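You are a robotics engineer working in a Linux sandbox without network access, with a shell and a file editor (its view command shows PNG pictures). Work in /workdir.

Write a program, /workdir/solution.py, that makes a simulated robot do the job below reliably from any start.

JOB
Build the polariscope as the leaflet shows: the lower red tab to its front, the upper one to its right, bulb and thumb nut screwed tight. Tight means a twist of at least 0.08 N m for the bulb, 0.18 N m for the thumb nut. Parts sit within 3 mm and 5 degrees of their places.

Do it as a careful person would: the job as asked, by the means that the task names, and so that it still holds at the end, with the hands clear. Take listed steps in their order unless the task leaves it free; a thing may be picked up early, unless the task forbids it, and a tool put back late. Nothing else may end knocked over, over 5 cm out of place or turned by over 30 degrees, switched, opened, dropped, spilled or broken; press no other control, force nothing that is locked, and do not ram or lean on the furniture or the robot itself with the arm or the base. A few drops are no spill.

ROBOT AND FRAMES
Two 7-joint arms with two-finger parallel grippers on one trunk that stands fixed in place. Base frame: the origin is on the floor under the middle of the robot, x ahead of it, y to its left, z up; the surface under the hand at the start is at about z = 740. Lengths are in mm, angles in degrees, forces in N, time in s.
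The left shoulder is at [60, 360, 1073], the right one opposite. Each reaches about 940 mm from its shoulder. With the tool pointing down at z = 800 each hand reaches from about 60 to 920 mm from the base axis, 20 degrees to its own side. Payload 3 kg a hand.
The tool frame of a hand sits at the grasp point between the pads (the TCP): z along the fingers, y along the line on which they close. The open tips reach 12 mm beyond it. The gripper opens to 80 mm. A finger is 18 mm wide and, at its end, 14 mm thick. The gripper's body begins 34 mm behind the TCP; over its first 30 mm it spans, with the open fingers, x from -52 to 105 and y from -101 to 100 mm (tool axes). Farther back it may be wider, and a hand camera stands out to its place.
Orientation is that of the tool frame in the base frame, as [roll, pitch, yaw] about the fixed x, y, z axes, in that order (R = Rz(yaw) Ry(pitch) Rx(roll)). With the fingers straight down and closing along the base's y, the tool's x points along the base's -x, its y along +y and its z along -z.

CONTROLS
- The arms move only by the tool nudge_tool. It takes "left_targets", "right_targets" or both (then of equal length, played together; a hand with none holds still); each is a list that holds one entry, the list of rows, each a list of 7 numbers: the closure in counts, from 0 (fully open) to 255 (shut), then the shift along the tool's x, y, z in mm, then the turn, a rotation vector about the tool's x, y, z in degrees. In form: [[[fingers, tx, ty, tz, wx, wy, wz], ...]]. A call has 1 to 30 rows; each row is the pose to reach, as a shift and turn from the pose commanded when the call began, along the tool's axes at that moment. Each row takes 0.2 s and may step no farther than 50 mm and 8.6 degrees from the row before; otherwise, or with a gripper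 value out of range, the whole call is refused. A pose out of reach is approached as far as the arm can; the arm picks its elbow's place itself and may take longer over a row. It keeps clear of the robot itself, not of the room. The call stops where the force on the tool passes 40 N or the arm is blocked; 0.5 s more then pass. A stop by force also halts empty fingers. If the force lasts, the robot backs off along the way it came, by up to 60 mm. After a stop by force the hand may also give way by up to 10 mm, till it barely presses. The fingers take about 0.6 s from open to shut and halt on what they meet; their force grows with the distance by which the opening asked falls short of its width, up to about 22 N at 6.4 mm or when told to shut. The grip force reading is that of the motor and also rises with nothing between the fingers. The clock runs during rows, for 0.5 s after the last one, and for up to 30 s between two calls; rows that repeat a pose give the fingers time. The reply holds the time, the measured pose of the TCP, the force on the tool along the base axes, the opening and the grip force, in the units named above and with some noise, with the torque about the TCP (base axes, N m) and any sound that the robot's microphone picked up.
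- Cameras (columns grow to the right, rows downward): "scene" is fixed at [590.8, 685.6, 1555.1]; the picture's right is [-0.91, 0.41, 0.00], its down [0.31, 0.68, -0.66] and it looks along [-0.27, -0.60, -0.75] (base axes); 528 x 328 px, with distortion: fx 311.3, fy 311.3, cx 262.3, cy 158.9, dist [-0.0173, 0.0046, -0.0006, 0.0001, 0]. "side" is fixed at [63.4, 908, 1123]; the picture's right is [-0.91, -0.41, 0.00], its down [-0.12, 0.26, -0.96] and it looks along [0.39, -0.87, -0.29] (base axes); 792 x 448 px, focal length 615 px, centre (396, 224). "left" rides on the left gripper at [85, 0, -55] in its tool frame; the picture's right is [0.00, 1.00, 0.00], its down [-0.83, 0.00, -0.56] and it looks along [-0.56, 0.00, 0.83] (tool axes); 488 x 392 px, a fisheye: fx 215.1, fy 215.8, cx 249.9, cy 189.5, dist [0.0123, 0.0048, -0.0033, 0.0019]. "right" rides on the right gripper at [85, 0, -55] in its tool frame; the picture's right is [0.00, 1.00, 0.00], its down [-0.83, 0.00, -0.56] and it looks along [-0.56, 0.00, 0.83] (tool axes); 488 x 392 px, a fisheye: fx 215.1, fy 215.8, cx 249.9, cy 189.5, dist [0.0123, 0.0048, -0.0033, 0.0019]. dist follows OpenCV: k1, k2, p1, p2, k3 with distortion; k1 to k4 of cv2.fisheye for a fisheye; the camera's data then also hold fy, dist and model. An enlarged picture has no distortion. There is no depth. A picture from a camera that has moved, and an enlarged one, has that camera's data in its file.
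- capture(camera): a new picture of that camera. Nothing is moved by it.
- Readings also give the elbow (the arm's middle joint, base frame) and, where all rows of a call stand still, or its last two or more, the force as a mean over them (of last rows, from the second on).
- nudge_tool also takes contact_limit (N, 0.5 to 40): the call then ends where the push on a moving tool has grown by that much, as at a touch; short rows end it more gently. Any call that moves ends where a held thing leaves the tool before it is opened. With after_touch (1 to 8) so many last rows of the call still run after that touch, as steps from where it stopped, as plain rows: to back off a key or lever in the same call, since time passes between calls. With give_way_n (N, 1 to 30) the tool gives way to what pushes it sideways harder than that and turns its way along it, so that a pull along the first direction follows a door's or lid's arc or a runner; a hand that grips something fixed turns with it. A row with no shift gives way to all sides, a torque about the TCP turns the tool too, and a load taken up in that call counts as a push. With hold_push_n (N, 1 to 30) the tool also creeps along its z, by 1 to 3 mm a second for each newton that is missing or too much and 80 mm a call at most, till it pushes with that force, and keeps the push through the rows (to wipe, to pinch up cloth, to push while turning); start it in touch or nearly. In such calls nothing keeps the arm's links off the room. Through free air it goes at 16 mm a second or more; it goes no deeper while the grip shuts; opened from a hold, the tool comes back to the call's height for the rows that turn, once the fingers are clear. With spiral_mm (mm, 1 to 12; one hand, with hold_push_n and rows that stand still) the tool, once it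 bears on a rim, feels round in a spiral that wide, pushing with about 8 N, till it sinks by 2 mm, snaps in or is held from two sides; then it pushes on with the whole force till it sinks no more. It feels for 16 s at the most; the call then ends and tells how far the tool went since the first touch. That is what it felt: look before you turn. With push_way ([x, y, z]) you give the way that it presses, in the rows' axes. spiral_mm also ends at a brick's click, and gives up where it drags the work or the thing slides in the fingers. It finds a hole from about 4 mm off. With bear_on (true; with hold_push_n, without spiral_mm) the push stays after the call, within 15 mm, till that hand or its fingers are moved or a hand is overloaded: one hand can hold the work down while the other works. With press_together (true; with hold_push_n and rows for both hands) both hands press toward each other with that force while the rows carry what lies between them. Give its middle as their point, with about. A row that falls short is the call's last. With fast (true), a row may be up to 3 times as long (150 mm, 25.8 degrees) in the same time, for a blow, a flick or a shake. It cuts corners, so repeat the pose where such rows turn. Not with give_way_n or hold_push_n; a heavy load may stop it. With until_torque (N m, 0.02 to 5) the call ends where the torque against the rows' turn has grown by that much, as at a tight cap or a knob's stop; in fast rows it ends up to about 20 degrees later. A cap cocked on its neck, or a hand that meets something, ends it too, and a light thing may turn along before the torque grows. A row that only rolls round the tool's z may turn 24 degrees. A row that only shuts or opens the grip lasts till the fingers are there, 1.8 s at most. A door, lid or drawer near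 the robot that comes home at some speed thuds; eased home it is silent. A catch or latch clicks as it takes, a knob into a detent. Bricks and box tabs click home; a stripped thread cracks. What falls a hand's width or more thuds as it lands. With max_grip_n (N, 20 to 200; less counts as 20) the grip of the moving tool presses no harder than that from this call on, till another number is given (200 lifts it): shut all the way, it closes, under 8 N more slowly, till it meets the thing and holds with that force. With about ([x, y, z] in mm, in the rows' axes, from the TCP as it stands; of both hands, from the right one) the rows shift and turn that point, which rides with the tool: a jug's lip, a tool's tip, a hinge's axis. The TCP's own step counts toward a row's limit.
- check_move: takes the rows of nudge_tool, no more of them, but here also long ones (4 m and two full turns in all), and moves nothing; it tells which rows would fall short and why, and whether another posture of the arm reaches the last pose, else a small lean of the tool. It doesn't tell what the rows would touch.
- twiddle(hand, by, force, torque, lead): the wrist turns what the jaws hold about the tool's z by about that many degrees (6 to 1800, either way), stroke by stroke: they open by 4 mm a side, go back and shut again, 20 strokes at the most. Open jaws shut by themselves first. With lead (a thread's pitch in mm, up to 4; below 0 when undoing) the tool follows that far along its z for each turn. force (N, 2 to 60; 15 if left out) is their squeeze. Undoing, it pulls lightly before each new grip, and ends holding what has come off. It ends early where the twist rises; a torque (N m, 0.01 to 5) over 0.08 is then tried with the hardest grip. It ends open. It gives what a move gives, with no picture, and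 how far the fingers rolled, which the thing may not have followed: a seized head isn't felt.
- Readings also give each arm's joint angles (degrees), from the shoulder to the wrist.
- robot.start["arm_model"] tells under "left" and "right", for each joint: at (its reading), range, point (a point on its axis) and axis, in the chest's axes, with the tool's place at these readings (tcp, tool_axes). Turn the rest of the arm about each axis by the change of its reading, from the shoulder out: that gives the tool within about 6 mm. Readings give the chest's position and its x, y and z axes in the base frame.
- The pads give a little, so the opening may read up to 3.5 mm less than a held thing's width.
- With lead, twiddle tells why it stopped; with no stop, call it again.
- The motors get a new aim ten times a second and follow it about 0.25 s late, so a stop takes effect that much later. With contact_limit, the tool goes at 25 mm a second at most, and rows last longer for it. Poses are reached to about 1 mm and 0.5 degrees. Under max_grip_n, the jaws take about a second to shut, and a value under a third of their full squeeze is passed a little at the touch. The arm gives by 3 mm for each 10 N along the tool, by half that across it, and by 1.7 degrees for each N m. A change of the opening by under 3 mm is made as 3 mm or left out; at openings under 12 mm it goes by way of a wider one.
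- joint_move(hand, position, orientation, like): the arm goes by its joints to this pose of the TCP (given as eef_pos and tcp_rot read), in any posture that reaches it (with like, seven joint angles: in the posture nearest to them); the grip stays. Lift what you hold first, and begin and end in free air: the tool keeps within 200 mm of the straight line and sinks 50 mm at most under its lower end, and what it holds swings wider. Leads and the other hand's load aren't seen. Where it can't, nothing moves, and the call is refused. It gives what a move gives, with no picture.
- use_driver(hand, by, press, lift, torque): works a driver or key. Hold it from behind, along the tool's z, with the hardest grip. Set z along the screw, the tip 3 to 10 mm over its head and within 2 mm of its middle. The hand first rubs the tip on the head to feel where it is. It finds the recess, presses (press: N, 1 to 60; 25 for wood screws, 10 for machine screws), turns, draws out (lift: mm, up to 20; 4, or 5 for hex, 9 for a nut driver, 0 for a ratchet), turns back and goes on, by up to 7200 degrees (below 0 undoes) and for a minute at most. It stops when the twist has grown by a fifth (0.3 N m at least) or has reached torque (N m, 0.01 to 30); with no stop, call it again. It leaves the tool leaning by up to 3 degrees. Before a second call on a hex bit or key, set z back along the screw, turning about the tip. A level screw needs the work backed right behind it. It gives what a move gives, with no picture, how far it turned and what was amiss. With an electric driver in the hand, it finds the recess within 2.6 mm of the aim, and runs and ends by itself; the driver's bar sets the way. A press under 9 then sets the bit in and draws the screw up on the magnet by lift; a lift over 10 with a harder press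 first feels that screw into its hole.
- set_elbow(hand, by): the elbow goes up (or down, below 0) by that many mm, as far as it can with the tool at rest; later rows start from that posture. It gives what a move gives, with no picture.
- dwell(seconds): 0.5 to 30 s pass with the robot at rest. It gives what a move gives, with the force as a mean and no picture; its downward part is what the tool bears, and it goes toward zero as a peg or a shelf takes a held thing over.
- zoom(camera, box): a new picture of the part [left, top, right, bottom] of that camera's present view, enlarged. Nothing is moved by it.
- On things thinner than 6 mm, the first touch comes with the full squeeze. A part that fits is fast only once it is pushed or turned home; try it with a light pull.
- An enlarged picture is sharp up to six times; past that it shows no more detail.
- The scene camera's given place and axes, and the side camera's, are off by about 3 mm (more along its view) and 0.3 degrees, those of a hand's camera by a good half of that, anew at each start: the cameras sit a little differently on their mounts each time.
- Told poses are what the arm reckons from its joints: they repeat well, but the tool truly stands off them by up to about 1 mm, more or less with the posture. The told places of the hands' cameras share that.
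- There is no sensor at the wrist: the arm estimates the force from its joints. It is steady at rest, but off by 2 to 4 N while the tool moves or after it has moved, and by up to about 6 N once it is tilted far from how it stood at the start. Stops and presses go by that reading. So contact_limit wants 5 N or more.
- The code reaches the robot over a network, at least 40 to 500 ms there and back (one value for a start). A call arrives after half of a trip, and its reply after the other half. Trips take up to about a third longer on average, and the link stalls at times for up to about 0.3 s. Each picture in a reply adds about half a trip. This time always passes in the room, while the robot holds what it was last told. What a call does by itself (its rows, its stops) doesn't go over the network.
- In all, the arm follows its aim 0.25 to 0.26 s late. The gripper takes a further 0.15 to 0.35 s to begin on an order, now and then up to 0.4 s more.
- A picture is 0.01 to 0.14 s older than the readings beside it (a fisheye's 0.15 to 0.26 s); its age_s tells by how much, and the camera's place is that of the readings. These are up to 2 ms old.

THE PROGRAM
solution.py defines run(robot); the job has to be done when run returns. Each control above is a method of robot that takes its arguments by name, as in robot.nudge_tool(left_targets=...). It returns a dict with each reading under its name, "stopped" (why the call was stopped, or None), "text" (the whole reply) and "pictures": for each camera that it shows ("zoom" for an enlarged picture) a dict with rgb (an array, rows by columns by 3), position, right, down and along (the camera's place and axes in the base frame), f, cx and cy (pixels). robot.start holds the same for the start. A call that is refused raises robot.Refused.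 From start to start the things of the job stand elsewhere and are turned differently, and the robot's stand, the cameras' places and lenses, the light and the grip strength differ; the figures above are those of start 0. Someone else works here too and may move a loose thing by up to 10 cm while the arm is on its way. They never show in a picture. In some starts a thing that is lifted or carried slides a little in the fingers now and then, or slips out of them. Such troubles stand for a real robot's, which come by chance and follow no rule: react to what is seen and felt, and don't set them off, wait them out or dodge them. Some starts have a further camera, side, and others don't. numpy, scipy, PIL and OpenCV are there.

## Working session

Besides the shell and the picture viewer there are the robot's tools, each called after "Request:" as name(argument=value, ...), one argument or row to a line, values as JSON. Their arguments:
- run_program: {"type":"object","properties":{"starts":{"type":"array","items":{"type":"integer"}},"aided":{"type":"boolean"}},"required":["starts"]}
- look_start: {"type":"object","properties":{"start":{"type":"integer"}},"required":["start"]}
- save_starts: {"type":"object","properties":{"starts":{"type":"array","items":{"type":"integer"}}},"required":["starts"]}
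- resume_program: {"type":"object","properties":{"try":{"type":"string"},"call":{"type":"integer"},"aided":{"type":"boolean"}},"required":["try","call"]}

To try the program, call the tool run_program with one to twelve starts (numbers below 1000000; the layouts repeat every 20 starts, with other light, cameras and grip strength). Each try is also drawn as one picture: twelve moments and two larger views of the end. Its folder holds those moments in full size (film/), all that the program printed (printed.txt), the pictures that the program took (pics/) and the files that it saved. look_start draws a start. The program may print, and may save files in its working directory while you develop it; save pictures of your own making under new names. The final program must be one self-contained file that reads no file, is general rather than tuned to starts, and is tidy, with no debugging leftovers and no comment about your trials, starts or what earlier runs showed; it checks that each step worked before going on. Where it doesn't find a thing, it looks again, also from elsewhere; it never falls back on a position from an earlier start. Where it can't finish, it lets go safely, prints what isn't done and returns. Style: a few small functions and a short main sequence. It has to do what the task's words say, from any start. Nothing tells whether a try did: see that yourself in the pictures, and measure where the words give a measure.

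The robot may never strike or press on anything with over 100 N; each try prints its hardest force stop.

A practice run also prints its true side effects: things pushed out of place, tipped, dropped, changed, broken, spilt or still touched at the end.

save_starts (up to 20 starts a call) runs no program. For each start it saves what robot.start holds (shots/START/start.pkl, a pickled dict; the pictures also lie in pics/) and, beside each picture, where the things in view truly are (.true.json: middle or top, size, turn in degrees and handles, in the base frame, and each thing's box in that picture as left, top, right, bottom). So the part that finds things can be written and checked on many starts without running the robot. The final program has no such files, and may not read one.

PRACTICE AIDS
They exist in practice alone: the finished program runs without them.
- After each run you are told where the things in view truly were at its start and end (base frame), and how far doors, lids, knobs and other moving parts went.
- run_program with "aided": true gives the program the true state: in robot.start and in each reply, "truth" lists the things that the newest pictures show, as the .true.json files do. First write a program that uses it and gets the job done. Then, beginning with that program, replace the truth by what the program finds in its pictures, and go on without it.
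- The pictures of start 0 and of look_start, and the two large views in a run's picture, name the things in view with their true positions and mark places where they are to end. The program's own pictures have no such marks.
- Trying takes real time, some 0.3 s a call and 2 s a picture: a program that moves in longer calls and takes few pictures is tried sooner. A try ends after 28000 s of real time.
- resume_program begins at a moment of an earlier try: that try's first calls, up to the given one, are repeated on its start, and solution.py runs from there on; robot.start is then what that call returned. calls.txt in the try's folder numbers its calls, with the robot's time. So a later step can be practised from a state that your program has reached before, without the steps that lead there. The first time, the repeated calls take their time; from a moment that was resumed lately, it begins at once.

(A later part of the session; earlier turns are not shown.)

Request:
run_program(
  starts=[293,294,295,296,297,298,299,300,301,302],
)

```text
start 293: the program ran to its end; ended at 726 s after 313 calls; force stops 0; side effects: none; picture: runs/086_start293/film.png
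truly, at the start (base frame, mm): lamp housing middle [466.0, 97.0, 771.0], turned -32.0 degrees; diffuser ring middle [375.0, 206.0, 749.0], turned -10.0 degrees; polarising filter middle [425.0, -59.0, 749.0], turned -88.0 degrees; stage ring middle [590.0, 100.0, 746.0], turned -125.0 degrees; conoscope rod middle [653.0, -295.0, 779.0], turned -80.0 degrees; square column middle [631.0, -172.0, 833.0], turned -80.0 degrees; filter arm middle [628.0, 274.0, 753.0], turned 127.0 degrees; polarising filter middle [381.0, -399.0, 749.0], turned 154.0 degrees; magnifier ring middle [492.0, -256.0, 746.0], turned -128.0 degrees; bulb middle [642.0, -236.0, 772.0], turned -80.0 degrees; thumb nut middle [628.0, -421.0, 748.0], turned -38.0 degrees; polariscope base middle [570.0, -30.0, 775.0], turned -90.0 degrees; parts rack middle [642.0, -236.0, 750.0], turned -80.0 degrees
truly, at the end (base frame, mm): lamp housing middle [544.0, -29.0, 805.0], turned -46.0 degrees; diffuser ring middle [544.0, -29.0, 839.0], turned -25.0 degrees; polarising filter middle [538.0, -29.0, 851.0], turned -90.0 degrees; stage ring middle [545.0, -30.0, 860.0], turned 176.0 degrees; conoscope rod middle [508.0, -73.0, 807.0], turned 15.0 degrees; square column middle [614.0, -30.0, 861.0], turned -90.0 degrees; filter arm middle [571.0, -30.0, 928.0], turned -90.0 degrees; polarising filter middle [544.0, -36.0, 936.0], turned -1.0 degrees; magnifier ring middle [544.0, -29.0, 945.0], turned -114.0 degrees; bulb middle [545.0, -30.0, 801.0], turned -145.0 degrees; thumb nut middle [613.0, -30.0, 950.0], turned 165.0 degrees; parts rack middle [642.0, -236.0, 750.0], turned -80.0 degrees
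stage: the stage is not where it was

start 294: the program ran to its end; ended at 791 s after 340 calls; force stops 0; side effects: none; picture: runs/086_start294/film.png
truly, at the start (base frame, mm): lamp housing middle [590.0, 262.0, 771.0], turned -131.0 degrees; diffuser ring middle [492.0, 271.0, 749.0], turned 50.0 degrees; polarising filter middle [391.0, -18.0, 749.0], turned 176.0 degrees; stage ring middle [619.0, 162.0, 746.0], turned -161.0 degrees; conoscope rod middle [632.0, -352.0, 779.0], turned -92.0 degrees; square column middle [637.0, -227.0, 833.0], turned -92.0 degrees; filter arm middle [601.0, 45.0, 753.0], turned -95.0 degrees; polarising filter middle [673.0, -462.0, 749.0], turned -13.0 degrees; magnifier ring middle [486.0, -226.0, 746.0], turned -151.0 degrees; bulb middle [648.0, -183.0, 753.0], turned 89.0 degrees; thumb nut middle [557.0, -423.0, 748.0], turned -121.0 degrees; parts rack middle [634.0, -292.0, 750.0], turned -92.0 degrees; polariscope base middle [570.0, -80.0, 775.0], turned -90.0 degrees; leaflet middle [810.0, -41.0, 873.0], turned -94.0 degrees
truly, at the end (base frame, mm): lamp housing middle [544.0, -80.0, 805.0], turned -116.0 degrees; diffuser ring middle [545.0, -80.0, 839.0], turned 20.0 degrees; polarising filter middle [539.0, -79.0, 851.0], turned -89.0 degrees; stage ring middle [545.0, -79.0, 860.0], turned 169.0 degrees; conoscope rod middle [508.0, -123.0, 807.0], turned -74.0 degrees; square column middle [614.0, -80.0, 861.0], turned -90.0 degrees; filter arm middle [571.0, -81.0, 929.0], turned -90.0 degrees; polarising filter middle [544.0, -87.0, 936.0], turned -1.0 degrees; magnifier ring middle [544.0, -81.0, 945.0], turned -151.0 degrees; bulb middle [545.0, -80.0, 801.0], turned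 -48.0 degrees; thumb nut middle [613.0, -81.0, 950.0], turned 93.0 degrees; parts rack middle [636.0, -292.0, 750.0], turned -92.0 degrees

start 295: the program ran to its end; ended at 810 s after 320 calls; force stops 0; side effects: none; picture: runs/086_start295/film.png
truly, at the start (base frame, mm): lamp housing middle [516.0, 166.0, 771.0], turned -20.0 degrees; diffuser ring middle [525.0, 273.0, 749.0], turned 29.0 degrees; polarising filter middle [322.0, 75.0, 749.0], turned -24.0 degrees; stage ring middle [326.0, 234.0, 746.0], turned 162.0 degrees; conoscope rod middle [514.0, -271.0, 779.0], turned -95.0 degrees; square column middle [525.0, -147.0, 833.0], turned -95.0 degrees; filter arm middle [400.0, 395.0, 753.0], turned -173.0 degrees; polarising filter middle [300.0, -319.0, 749.0], turned 179.0 degrees; magnifier ring middle [546.0, -409.0, 746.0], turned 127.0 degrees; bulb middle [451.0, -88.0, 753.0], turned 105.0 degrees; thumb nut middle [295.0, -93.0, 748.0], turned -136.0 degrees; polariscope base middle [470.0, 20.0, 775.0], turned -90.0 degrees; leaflet middle [721.0, 68.0, 873.0], turned -86.0 degrees; parts rack middle [520.0, -211.0, 750.0], turned -95.0 degrees; wipe box middle [810.0, -500.0, 770.0], turned -94.0 degrees
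truly, at the end (base frame, mm): lamp housing middle [445.0, 20.0, 805.0], turned -36.0 degrees; diffuser ring middle [445.0, 20.0, 839.0], turned -1.0 degrees; polarising filter middle [438.0, 20.0, 851.0], turned -90.0 degrees; stage ring middle [445.0, 19.0, 860.0], turned 146.0 degrees; conoscope rod middle [407.0, -23.0, 807.0], turned -75.0 degrees; square column middle [513.0, 20.0, 861.0], turned -90.0 degrees; filter arm middle [470.0, 20.0, 928.0], turned -90.0 degrees; polarising filter middle [444.0, 14.0, 936.0], turned 0.0 degrees; magnifier ring middle [444.0, 20.0, 946.0], turned 172.0 degrees; bulb middle [444.0, 20.0, 801.0], turned -83.0 degrees; thumb nut middle [512.0, 20.0, 950.0], turned 96.0 degrees; parts rack middle [520.0, -211.0, 750.0], turned -95.0 degrees

start 296: the program ran to its end; ended at 697 s after 315 calls; force stops 0; side effects: none; picture: runs/086_start296/film.png
truly, at the start (base frame, mm): lamp housing middle [570.0, 350.0, 771.0], turned -32.0 degrees; diffuser ring middle [656.0, 205.0, 749.0], turned -36.0 degrees; polarising filter middle [375.0, 69.0, 749.0], turned -88.0 degrees; stage ring middle [462.0, 143.0, 746.0], turned -84.0 degrees; conoscope rod middle [534.0, -319.0, 779.0], turned -71.0 degrees; square column middle [493.0, -201.0, 833.0], turned -71.0 degrees; filter arm middle [408.0, 328.0, 753.0], turned 70.0 degrees; polarising filter middle [347.0, -177.0, 749.0], turned 23.0 degrees; magnifier ring middle [385.0, -74.0, 746.0], turned 162.0 degrees; bulb middle [553.0, -377.0, 753.0], turned -24.0 degrees; thumb nut middle [405.0, -354.0, 748.0], turned -132.0 degrees; parts rack middle [514.0, -263.0, 750.0], turned -71.0 degrees; leaflet middle [775.0, -136.0, 873.0],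 turned -79.0 degrees; polariscope base middle [520.0, -30.0, 775.0], turned -90.0 degrees; sample bag middle [842.0, 365.0, 750.0], turned -96.0 degrees
truly, at the end (base frame, mm): lamp housing middle [494.0, -30.0, 805.0], turned -77.0 degrees; diffuser ring middle [494.0, -30.0, 839.0], turned -66.0 degrees; polarising filter middle [494.0, -36.0, 936.0], turned -1.0 degrees; stage ring middle [495.0, -30.0, 860.0], turned -100.0 degrees; conoscope rod middle [457.0, -73.0, 807.0], turned 14.0 degrees; square column middle [564.0, -30.0, 861.0], turned -90.0 degrees; filter arm middle [521.0, -30.0, 928.0], turned -90.0 degrees; polarising filter middle [488.0, -30.0, 851.0], turned -91.0 degrees; magnifier ring middle [494.0, -30.0, 945.0], turned 162.0 degrees; bulb middle [495.0, -30.0, 801.0], turned -32.0 degrees; thumb nut middle [563.0, -30.0, 950.0], turned 65.0 degrees; parts rack middle [514.0, -263.0, 750.0], turned -71.0 degrees

start 297: the program ran to its end; ended at 705 s after 294 calls; force stops 0; side effects: none; picture: runs/086_start297/film.png
truly, at the start (base frame, mm): lamp housing middle [601.0, 116.0, 771.0], turned -150.0 degrees; diffuser ring middle [471.0, 131.0, 749.0], turned 154.0 degrees; polarising filter middle [365.0, 186.0, 749.0], turned -174.0 degrees; stage ring middle [630.0, 237.0, 746.0], turned -88.0 degrees; conoscope rod middle [559.0, -300.0, 779.0], turned -82.0 degrees; square column middle [541.0, -176.0, 833.0], turned -82.0 degrees; filter arm middle [491.0, 273.0, 753.0], turned 122.0 degrees; polarising filter middle [379.0, -189.0, 749.0], turned 17.0 degrees; magnifier ring middle [374.0, -444.0, 746.0], turned -5.0 degrees; bulb middle [550.0, -241.0, 772.0], turned -82.0 degrees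; thumb nut middle [470.0, -412.0, 748.0], turned -37.0 degrees; polariscope base middle [520.0, -30.0, 775.0], turned -90.0 degrees; leaflet middle [812.0, -4.0, 873.0], turned -95.0 degrees; parts rack middle [550.0, -241.0, 750.0], turned -82.0 degrees; sample bag middle [842.0, 365.0, 750.0], turned -96.0 degrees
truly, at the end (base frame, mm): lamp housing middle [495.0, -31.0, 805.0], turned -120.0 degrees; diffuser ring middle [495.0, -30.0, 839.0], turned 139.0 degrees; polarising filter middle [489.0, -31.0, 852.0], turned -90.0 degrees; stage ring middle [495.0, -31.0, 861.0], turned -118.0 degrees; conoscope rod middle [458.0, -74.0, 807.0], turned -75.0 degrees; square column middle [564.0, -30.0, 861.0], turned -90.0 degrees; filter arm middle [521.0, -30.0, 928.0], turned -90.0 degrees; polarising filter middle [494.0, -37.0, 936.0], turned -2.0 degrees; magnifier ring middle [495.0, -30.0, 945.0], turned 39.0 degrees; bulb middle [495.0, -30.0, 801.0], turned -12.0 degrees; thumb nut middle [563.0, -30.0, 950.0], turned 168.0 degrees; parts rack middle [550.0, -241.0, 750.0], turned -82.0 degrees
upper filter: the upper filter is not where it was

start 298: the program ran to its end; ended at 722 s after 318 calls; force stops 0; side effects: none; picture: runs/086_start298/film.png
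truly, at the start (base frame, mm): lamp housing middle [558.0, 142.0, 771.0], turned -166.0 degrees; diffuser ring middle [359.0, -52.0, 749.0], turned 68.0 degrees; polarising filter middle [367.0, 103.0, 749.0], turned -92.0 degrees; stage ring middle [458.0, 285.0, 746.0], turned 150.0 degrees; conoscope rod middle [550.0, -260.0, 779.0], turned -90.0 degrees; square column middle [550.0, -135.0, 833.0], turned -90.0 degrees; filter arm middle [435.0, 427.0, 753.0], turned -7.0 degrees; polarising filter middle [673.0, -334.0, 749.0], turned -77.0 degrees; magnifier ring middle [442.0, -135.0, 746.0], turned -89.0 degrees; bulb middle [651.0, 1.0, 753.0], turned -96.0 degrees; thumb nut middle [381.0, -173.0, 748.0], turned -83.0 degrees; parts rack middle [550.0, -200.0, 750.0], turned -90.0 degrees; polariscope base middle [520.0, 20.0, 775.0], turned -90.0 degrees; leaflet middle [804.0, 2.0, 873.0], turned -94.0 degrees
truly, at the end (base frame, mm): lamp housing middle [495.0, 20.0, 805.0], turned -151.0 degrees; diffuser ring middle [494.0, 20.0, 839.0], turned 67.0 degrees; polarising filter middle [488.0, 20.0, 851.0], turned -90.0 degrees; stage ring middle [495.0, 20.0, 861.0], turned 120.0 degrees; conoscope rod middle [457.0, -23.0, 807.0], turned 180.0 degrees; square column middle [563.0, 20.0, 861.0], turned -90.0 degrees; filter arm middle [520.0, 20.0, 928.0], turned -90.0 degrees; polarising filter middle [493.0, 13.0, 936.0], turned 0.0 degrees; magnifier ring middle [494.0, 20.0, 945.0], turned -73.0 degrees; bulb middle [494.0, 20.0, 801.0], turned -31.0 degrees; thumb nut middle [562.0, 20.0, 950.0], turned 83.0 degrees; parts rack middle [550.0, -200.0, 750.0], turned -90.0 degrees

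start 299: the program ran to its end; ended at 820 s after 346 calls; force stops 0; side effects: none; picture: runs/086_start299/film.png
truly, at the start (base frame, mm): lamp housing middle [626.0, 204.0, 771.0], turned 173.0 degrees; diffuser ring middle [615.0, 322.0, 749.0], turned 6.0 degrees; polarising filter middle [470.0, -71.0, 749.0], turned 89.0 degrees; stage ring middle [436.0, 206.0, 746.0], turned -69.0 degrees; conoscope rod middle [586.0, -227.0, 779.0], turned -91.0 degrees; square column middle [589.0, -102.0, 833.0], turned -91.0 degrees; filter arm middle [655.0, 470.0, 753.0], turned 11.0 degrees; polarising filter middle [396.0, 82.0, 749.0], turned 179.0 degrees; magnifier ring middle [423.0, -218.0, 746.0], turned -89.0 degrees; bulb middle [661.0, -105.0, 753.0], turned -23.0 degrees; thumb nut middle [519.0, -201.0, 748.0], turned -132.0 degrees; leaflet middle [811.0, 58.0, 873.0], turned -90.0 degrees; polariscope base middle [570.0, 70.0, 775.0], turned -90.0 degrees; parts rack middle [588.0, -167.0, 750.0], turned -91.0 degrees; sample bag middle [892.0, 465.0, 750.0], turned -96.0 degrees
truly, at the end (base frame, mm): lamp housing middle [544.0, 70.0, 805.0], turned 159.0 degrees; diffuser ring middle [544.0, 70.0, 839.0], turned -24.0 degrees; polarising filter middle [544.0, 63.0, 936.0], turned -1.0 degrees; stage ring middle [545.0, 70.0, 860.0], turned -84.0 degrees; conoscope rod middle [507.0, 27.0, 807.0], turned -75.0 degrees; square column middle [614.0, 70.0, 861.0], turned -90.0 degrees; filter arm middle [570.0, 70.0, 928.0], turned -90.0 degrees; polarising filter middle [538.0, 70.0, 851.0], turned -90.0 degrees; magnifier ring middle [544.0, 69.0, 946.0], turned -59.0 degrees; bulb middle [545.0, 70.0, 801.0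], turned -36.0 degrees; thumb nut middle [613.0, 70.0, 950.0], turned 82.0 degrees; parts rack middle [588.0, -167.0, 750.0], turned -91.0 degrees
filter arm: it slipped out of the fingers

start 300: the program ran to its end; ended at 705 s after 315 calls; force stops 0; side effects: none; picture: runs/086_start300/film.png
truly, at the start (base frame, mm): lamp housing middle [310.0, 74.0, 771.0], turned 14.0 degrees; diffuser ring middle [471.0, 254.0, 749.0], turned 77.0 degrees; polarising filter middle [549.0, 109.0, 749.0], turned 47.0 degrees; stage ring middle [358.0, 214.0, 746.0], turned -137.0 degrees; conoscope rod middle [516.0, -331.0, 779.0], turned -80.0 degrees; square column middle [495.0, -208.0, 833.0], turned -80.0 degrees; filter arm middle [459.0, 405.0, 753.0], turned -2.0 degrees; polarising filter middle [283.0, -36.0, 749.0], turned -179.0 degrees; magnifier ring middle [328.0, -325.0, 746.0], turned 165.0 degrees; bulb middle [399.0, -134.0, 753.0], turned 98.0 degrees; thumb nut middle [272.0, -220.0, 748.0], turned 24.0 degrees; leaflet middle [735.0, 9.0, 873.0], turned -89.0 degrees; parts rack middle [506.0, -272.0, 750.0], turned -80.0 degrees; polariscope base middle [470.0, -30.0, 775.0], turned -90.0 degrees; sample bag middle [792.0, 365.0, 750.0], turned -96.0 degrees; wipe box middle [810.0, -550.0, 770.0], turned -94.0 degrees
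truly, at the end (base frame, mm): lamp housing middle [444.0, -29.0, 805.0], turned -1.0 degrees; diffuser ring middle [444.0, -29.0, 839.0], turned 46.0 degrees; polarising filter middle [444.0, -36.0, 936.0], turned 1.0 degrees; stage ring middle [445.0, -29.0, 860.0], turned -152.0 degrees; conoscope rod middle [407.0, -73.0, 807.0], turned 15.0 degrees; square column middle [514.0, -30.0, 861.0], turned -90.0 degrees; filter arm middle [471.0, -30.0, 928.0], turned -90.0 degrees; polarising filter middle [438.0, -29.0, 851.0], turned -91.0 degrees; magnifier ring middle [444.0, -29.0, 945.0], turned -166.0 degrees; bulb middle [445.0, -30.0, 801.0], turned 2.0 degrees; thumb nut middle [513.0, -30.0, 950.0], turned -131.0 degrees; parts rack middle [506.0, -272.0, 750.0], turned -80.0 degrees

start 301: the program ran to its end; ended at 1241 s after 466 calls; force stops 0; side effects: none; picture: runs/086_start301/film.png
truly, at the start (base frame, mm): lamp housing middle [507.0, 83.0, 771.0], turned -178.0 degrees; diffuser ring middle [633.0, 203.0, 749.0], turned 134.0 degrees; polarising filter middle [391.0, 125.0, 749.0], turned -14.0 degrees; stage ring middle [288.0, 95.0, 746.0], turned -125.0 degrees; conoscope rod middle [524.0, -345.0, 779.0], turned -98.0 degrees; square column middle [541.0, -221.0, 833.0], turned -98.0 degrees; filter arm middle [408.0, 295.0, 753.0], turned -109.0 degrees; polarising filter middle [326.0, -212.0, 749.0], turned -4.0 degrees; magnifier ring middle [293.0, -23.0, 746.0], turned -103.0 degrees; bulb middle [440.0, -168.0, 753.0], turned 116.0 degrees; thumb nut middle [414.0, -250.0, 748.0], turned -125.0 degrees; parts rack middle [532.0, -285.0, 750.0], turned -98.0 degrees; sample bag middle [792.0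, 365.0, 750.0], turned -96.0 degrees; polariscope base middle [470.0, -30.0, 775.0], turned -90.0 degrees; leaflet middle [710.0, -149.0, 873.0], turned -94.0 degrees; sample bag middle [800.0, 490.0, 750.0], turned -83.0 degrees
truly, at the end (base frame, mm): lamp housing middle [446.0, -30.0, 805.0], turned -149.0 degrees; diffuser ring middle [445.0, -30.0, 839.0], turned 104.0 degrees; polarising filter middle [444.0, -36.0, 936.0], turned 0.0 degrees; stage ring middle [446.0, -30.0, 861.0], turned -141.0 degrees; conoscope rod middle [408.0, -73.0, 807.0], turned 165.0 degrees; square column middle [514.0, -30.0, 861.0], turned -90.0 degrees; filter arm middle [471.0, -30.0, 928.0], turned -90.0 degrees; polarising filter middle [439.0, -30.0, 852.0], turned -90.0 degrees; magnifier ring middle [445.0, -29.0, 945.0], turned -103.0 degrees; bulb middle [445.0, -30.0, 801.0], turned -106.0 degrees; thumb nut middle [513.0, -30.0, 950.0], turned 76.0 degrees; parts rack middle [532.0, -285.0, 750.0], turned -98.0 degrees
bulb: the fingers shut to 0.0 mm on the bulb
column: it slipped out of the fingers
column: the column is not where it was
column: the column is not where it was
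column: the column is not where it was
column: the column is not where it was
column: it lies the other way round
column: the fingers shut to 0.0 mm on the column

start 302: the program ran to its end; ended at 728 s after 315 calls; force stops 0; side effects: none; picture: runs/086_start302/film.png
truly, at the start (base frame, mm): lamp housing middle [653.0, 8.0, 771.0], turned -174.0 degrees; diffuser ring middle [435.0, 276.0, 749.0], turned 65.0 degrees; polarising filter middle [594.0, 299.0, 749.0], turned 65.0 degrees; stage ring middle [613.0, 126.0, 746.0], turned 96.0 degrees; conoscope rod middle [624.0, -289.0, 779.0], turned -87.0 degrees; square column middle [617.0, -164.0, 833.0], turned -87.0 degrees; filter arm middle [620.0, 403.0, 753.0], turned -78.0 degrees; polarising filter middle [363.0, 109.0, 749.0], turned -82.0 degrees; magnifier ring middle [352.0, -27.0, 746.0], turned 84.0 degrees; bulb middle [452.0, -143.0, 753.0], turned -101.0 degrees; thumb nut middle [549.0, -268.0, 748.0], turned -155.0 degrees; parts rack middle [620.0, -229.0, 750.0], turned -87.0 degrees; polariscope base middle [520.0, -30.0, 775.0], turned -90.0 degrees; sample bag middle [842.0, 365.0, 750.0], turned -96.0 degrees; leaflet middle [811.0, -63.0, 873.0], turned -93.0 degrees; sample bag middle [850.0, 490.0, 750.0], turned -83.0 degrees
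truly, at the end (base frame, mm): lamp housing middle [494.0, -30.0, 805.0], turned 155.0 degrees; diffuser ring middle [493.0, -30.0, 839.0], turned 35.0 degrees; polarising filter middle [494.0, -36.0, 936.0], turned -1.0 degrees; stage ring middle [493.0, -30.0, 861.0], turned 81.0 degrees; conoscope rod middle [458.0, -74.0, 807.0], turned -74.0 degrees; square column middle [564.0, -30.0, 861.0], turned -90.0 degrees; filter arm middle [521.0, -30.0, 928.0], turned -90.0 degrees; polarising filter middle [488.0, -30.0, 851.0], turned -91.0 degrees; magnifier ring middle [494.0, -29.0, 945.0], turned 69.0 degrees; bulb middle [495.0, -30.0, 801.0], turned -50.0 degrees; thumb nut middle [563.0, -30.0, 950.0], turned 26.0 degrees; parts rack middle [620.0, -229.0, 750.0], turned -87.0 degrees
```

```bash
cd /workdir; md5sum solution.py /tmp/final_086.py; ls runs/086_start301 runs/086_start301/film; ls runs/086_start301/pics | wc -l; ls runs/086_start301/pics | grep png | sed -n '44,84p' | tr '\n' ' '
```

```text
90be62349395b4089a4b981367102817  solution.py
90be62349395b4089a4b981367102817  /tmp/final_086.py
runs/086_start301:
calls.txt
film
film.png
pics
printed.txt
solution.py

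runs/086_start301/film:
00_0s.png
01_59s.png
02_81s.png
03_141s.png
04_200s.png
05_284s.png
06_355s.png
07_497s.png
08_747s.png
09_973s.png
10_1084s.png
11_1241s.png
194
243_zoom.png 245_zoom.png 248_zoom.png 250_zoom.png 254_zoom.png 259_zoom.png 261_zoom.png 266_zoom.png 268_zoom.png 270_zoom.png 276_zoom.png 278_zoom.png 282_zoom.png 284_zoom.png 287_zoom.png 291_zoom.png 293_zoom.png 296_zoom.png 298_zoom.png 302_zoom.png 307_zoom.png 309_zoom.png 313_zoom.png 315_zoom.png 318_zoom.png 320_zoom.png 330_zoom.png 332_zoom.png 337_zoom.png 339_zoom.png 341_zoom.png 360_zoom.png 373_zoom.png 386_zoom.png 387_zoom.png 394_zoom.png 397_zoom.png 405_zoom.png 406_zoom.png 414_zoom.png 418_zoom.png 
```

View /workdir/runs/086_start301/film.png

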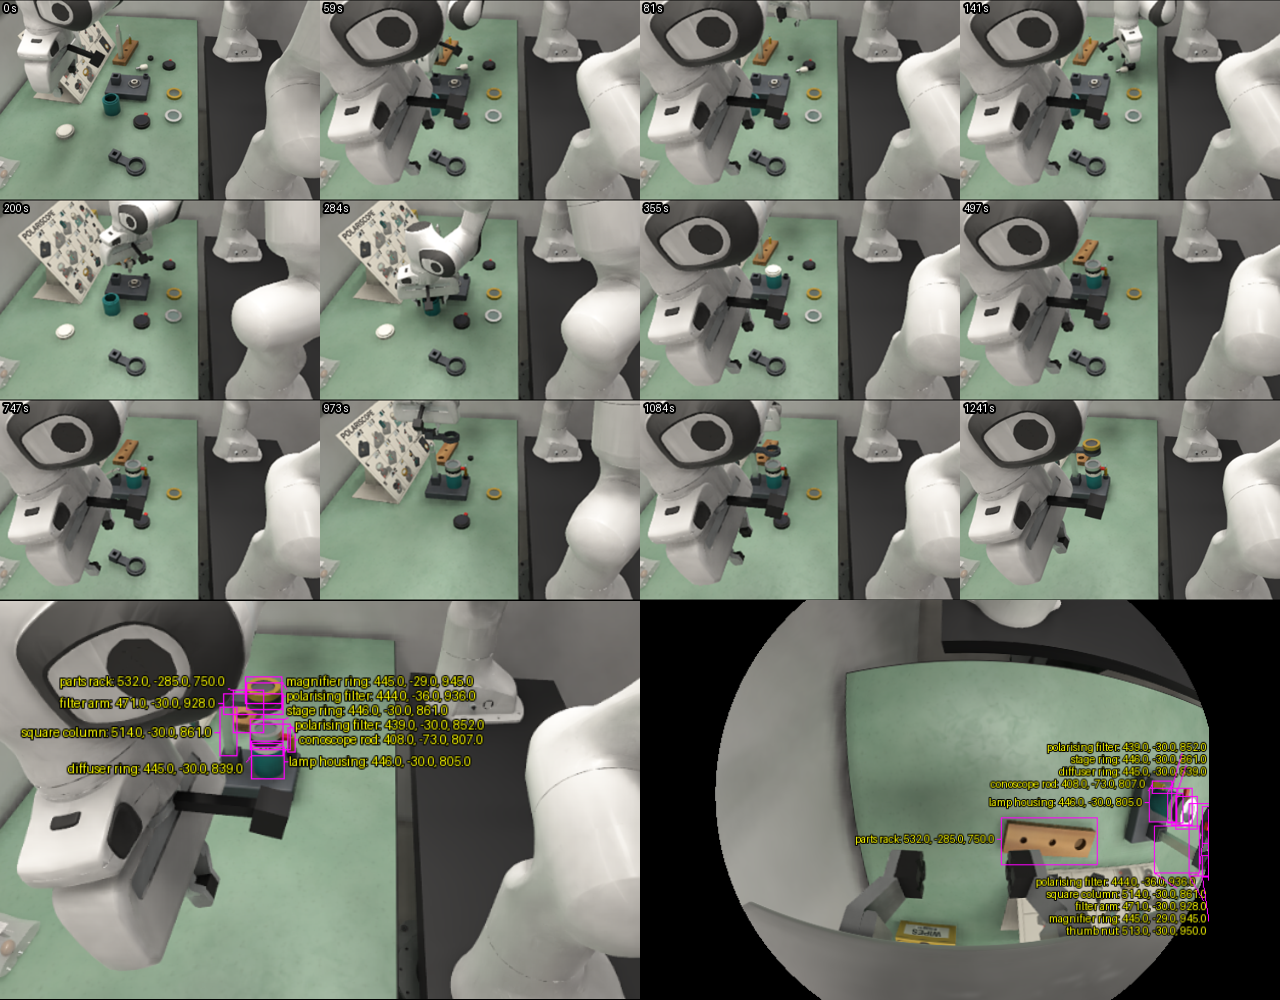

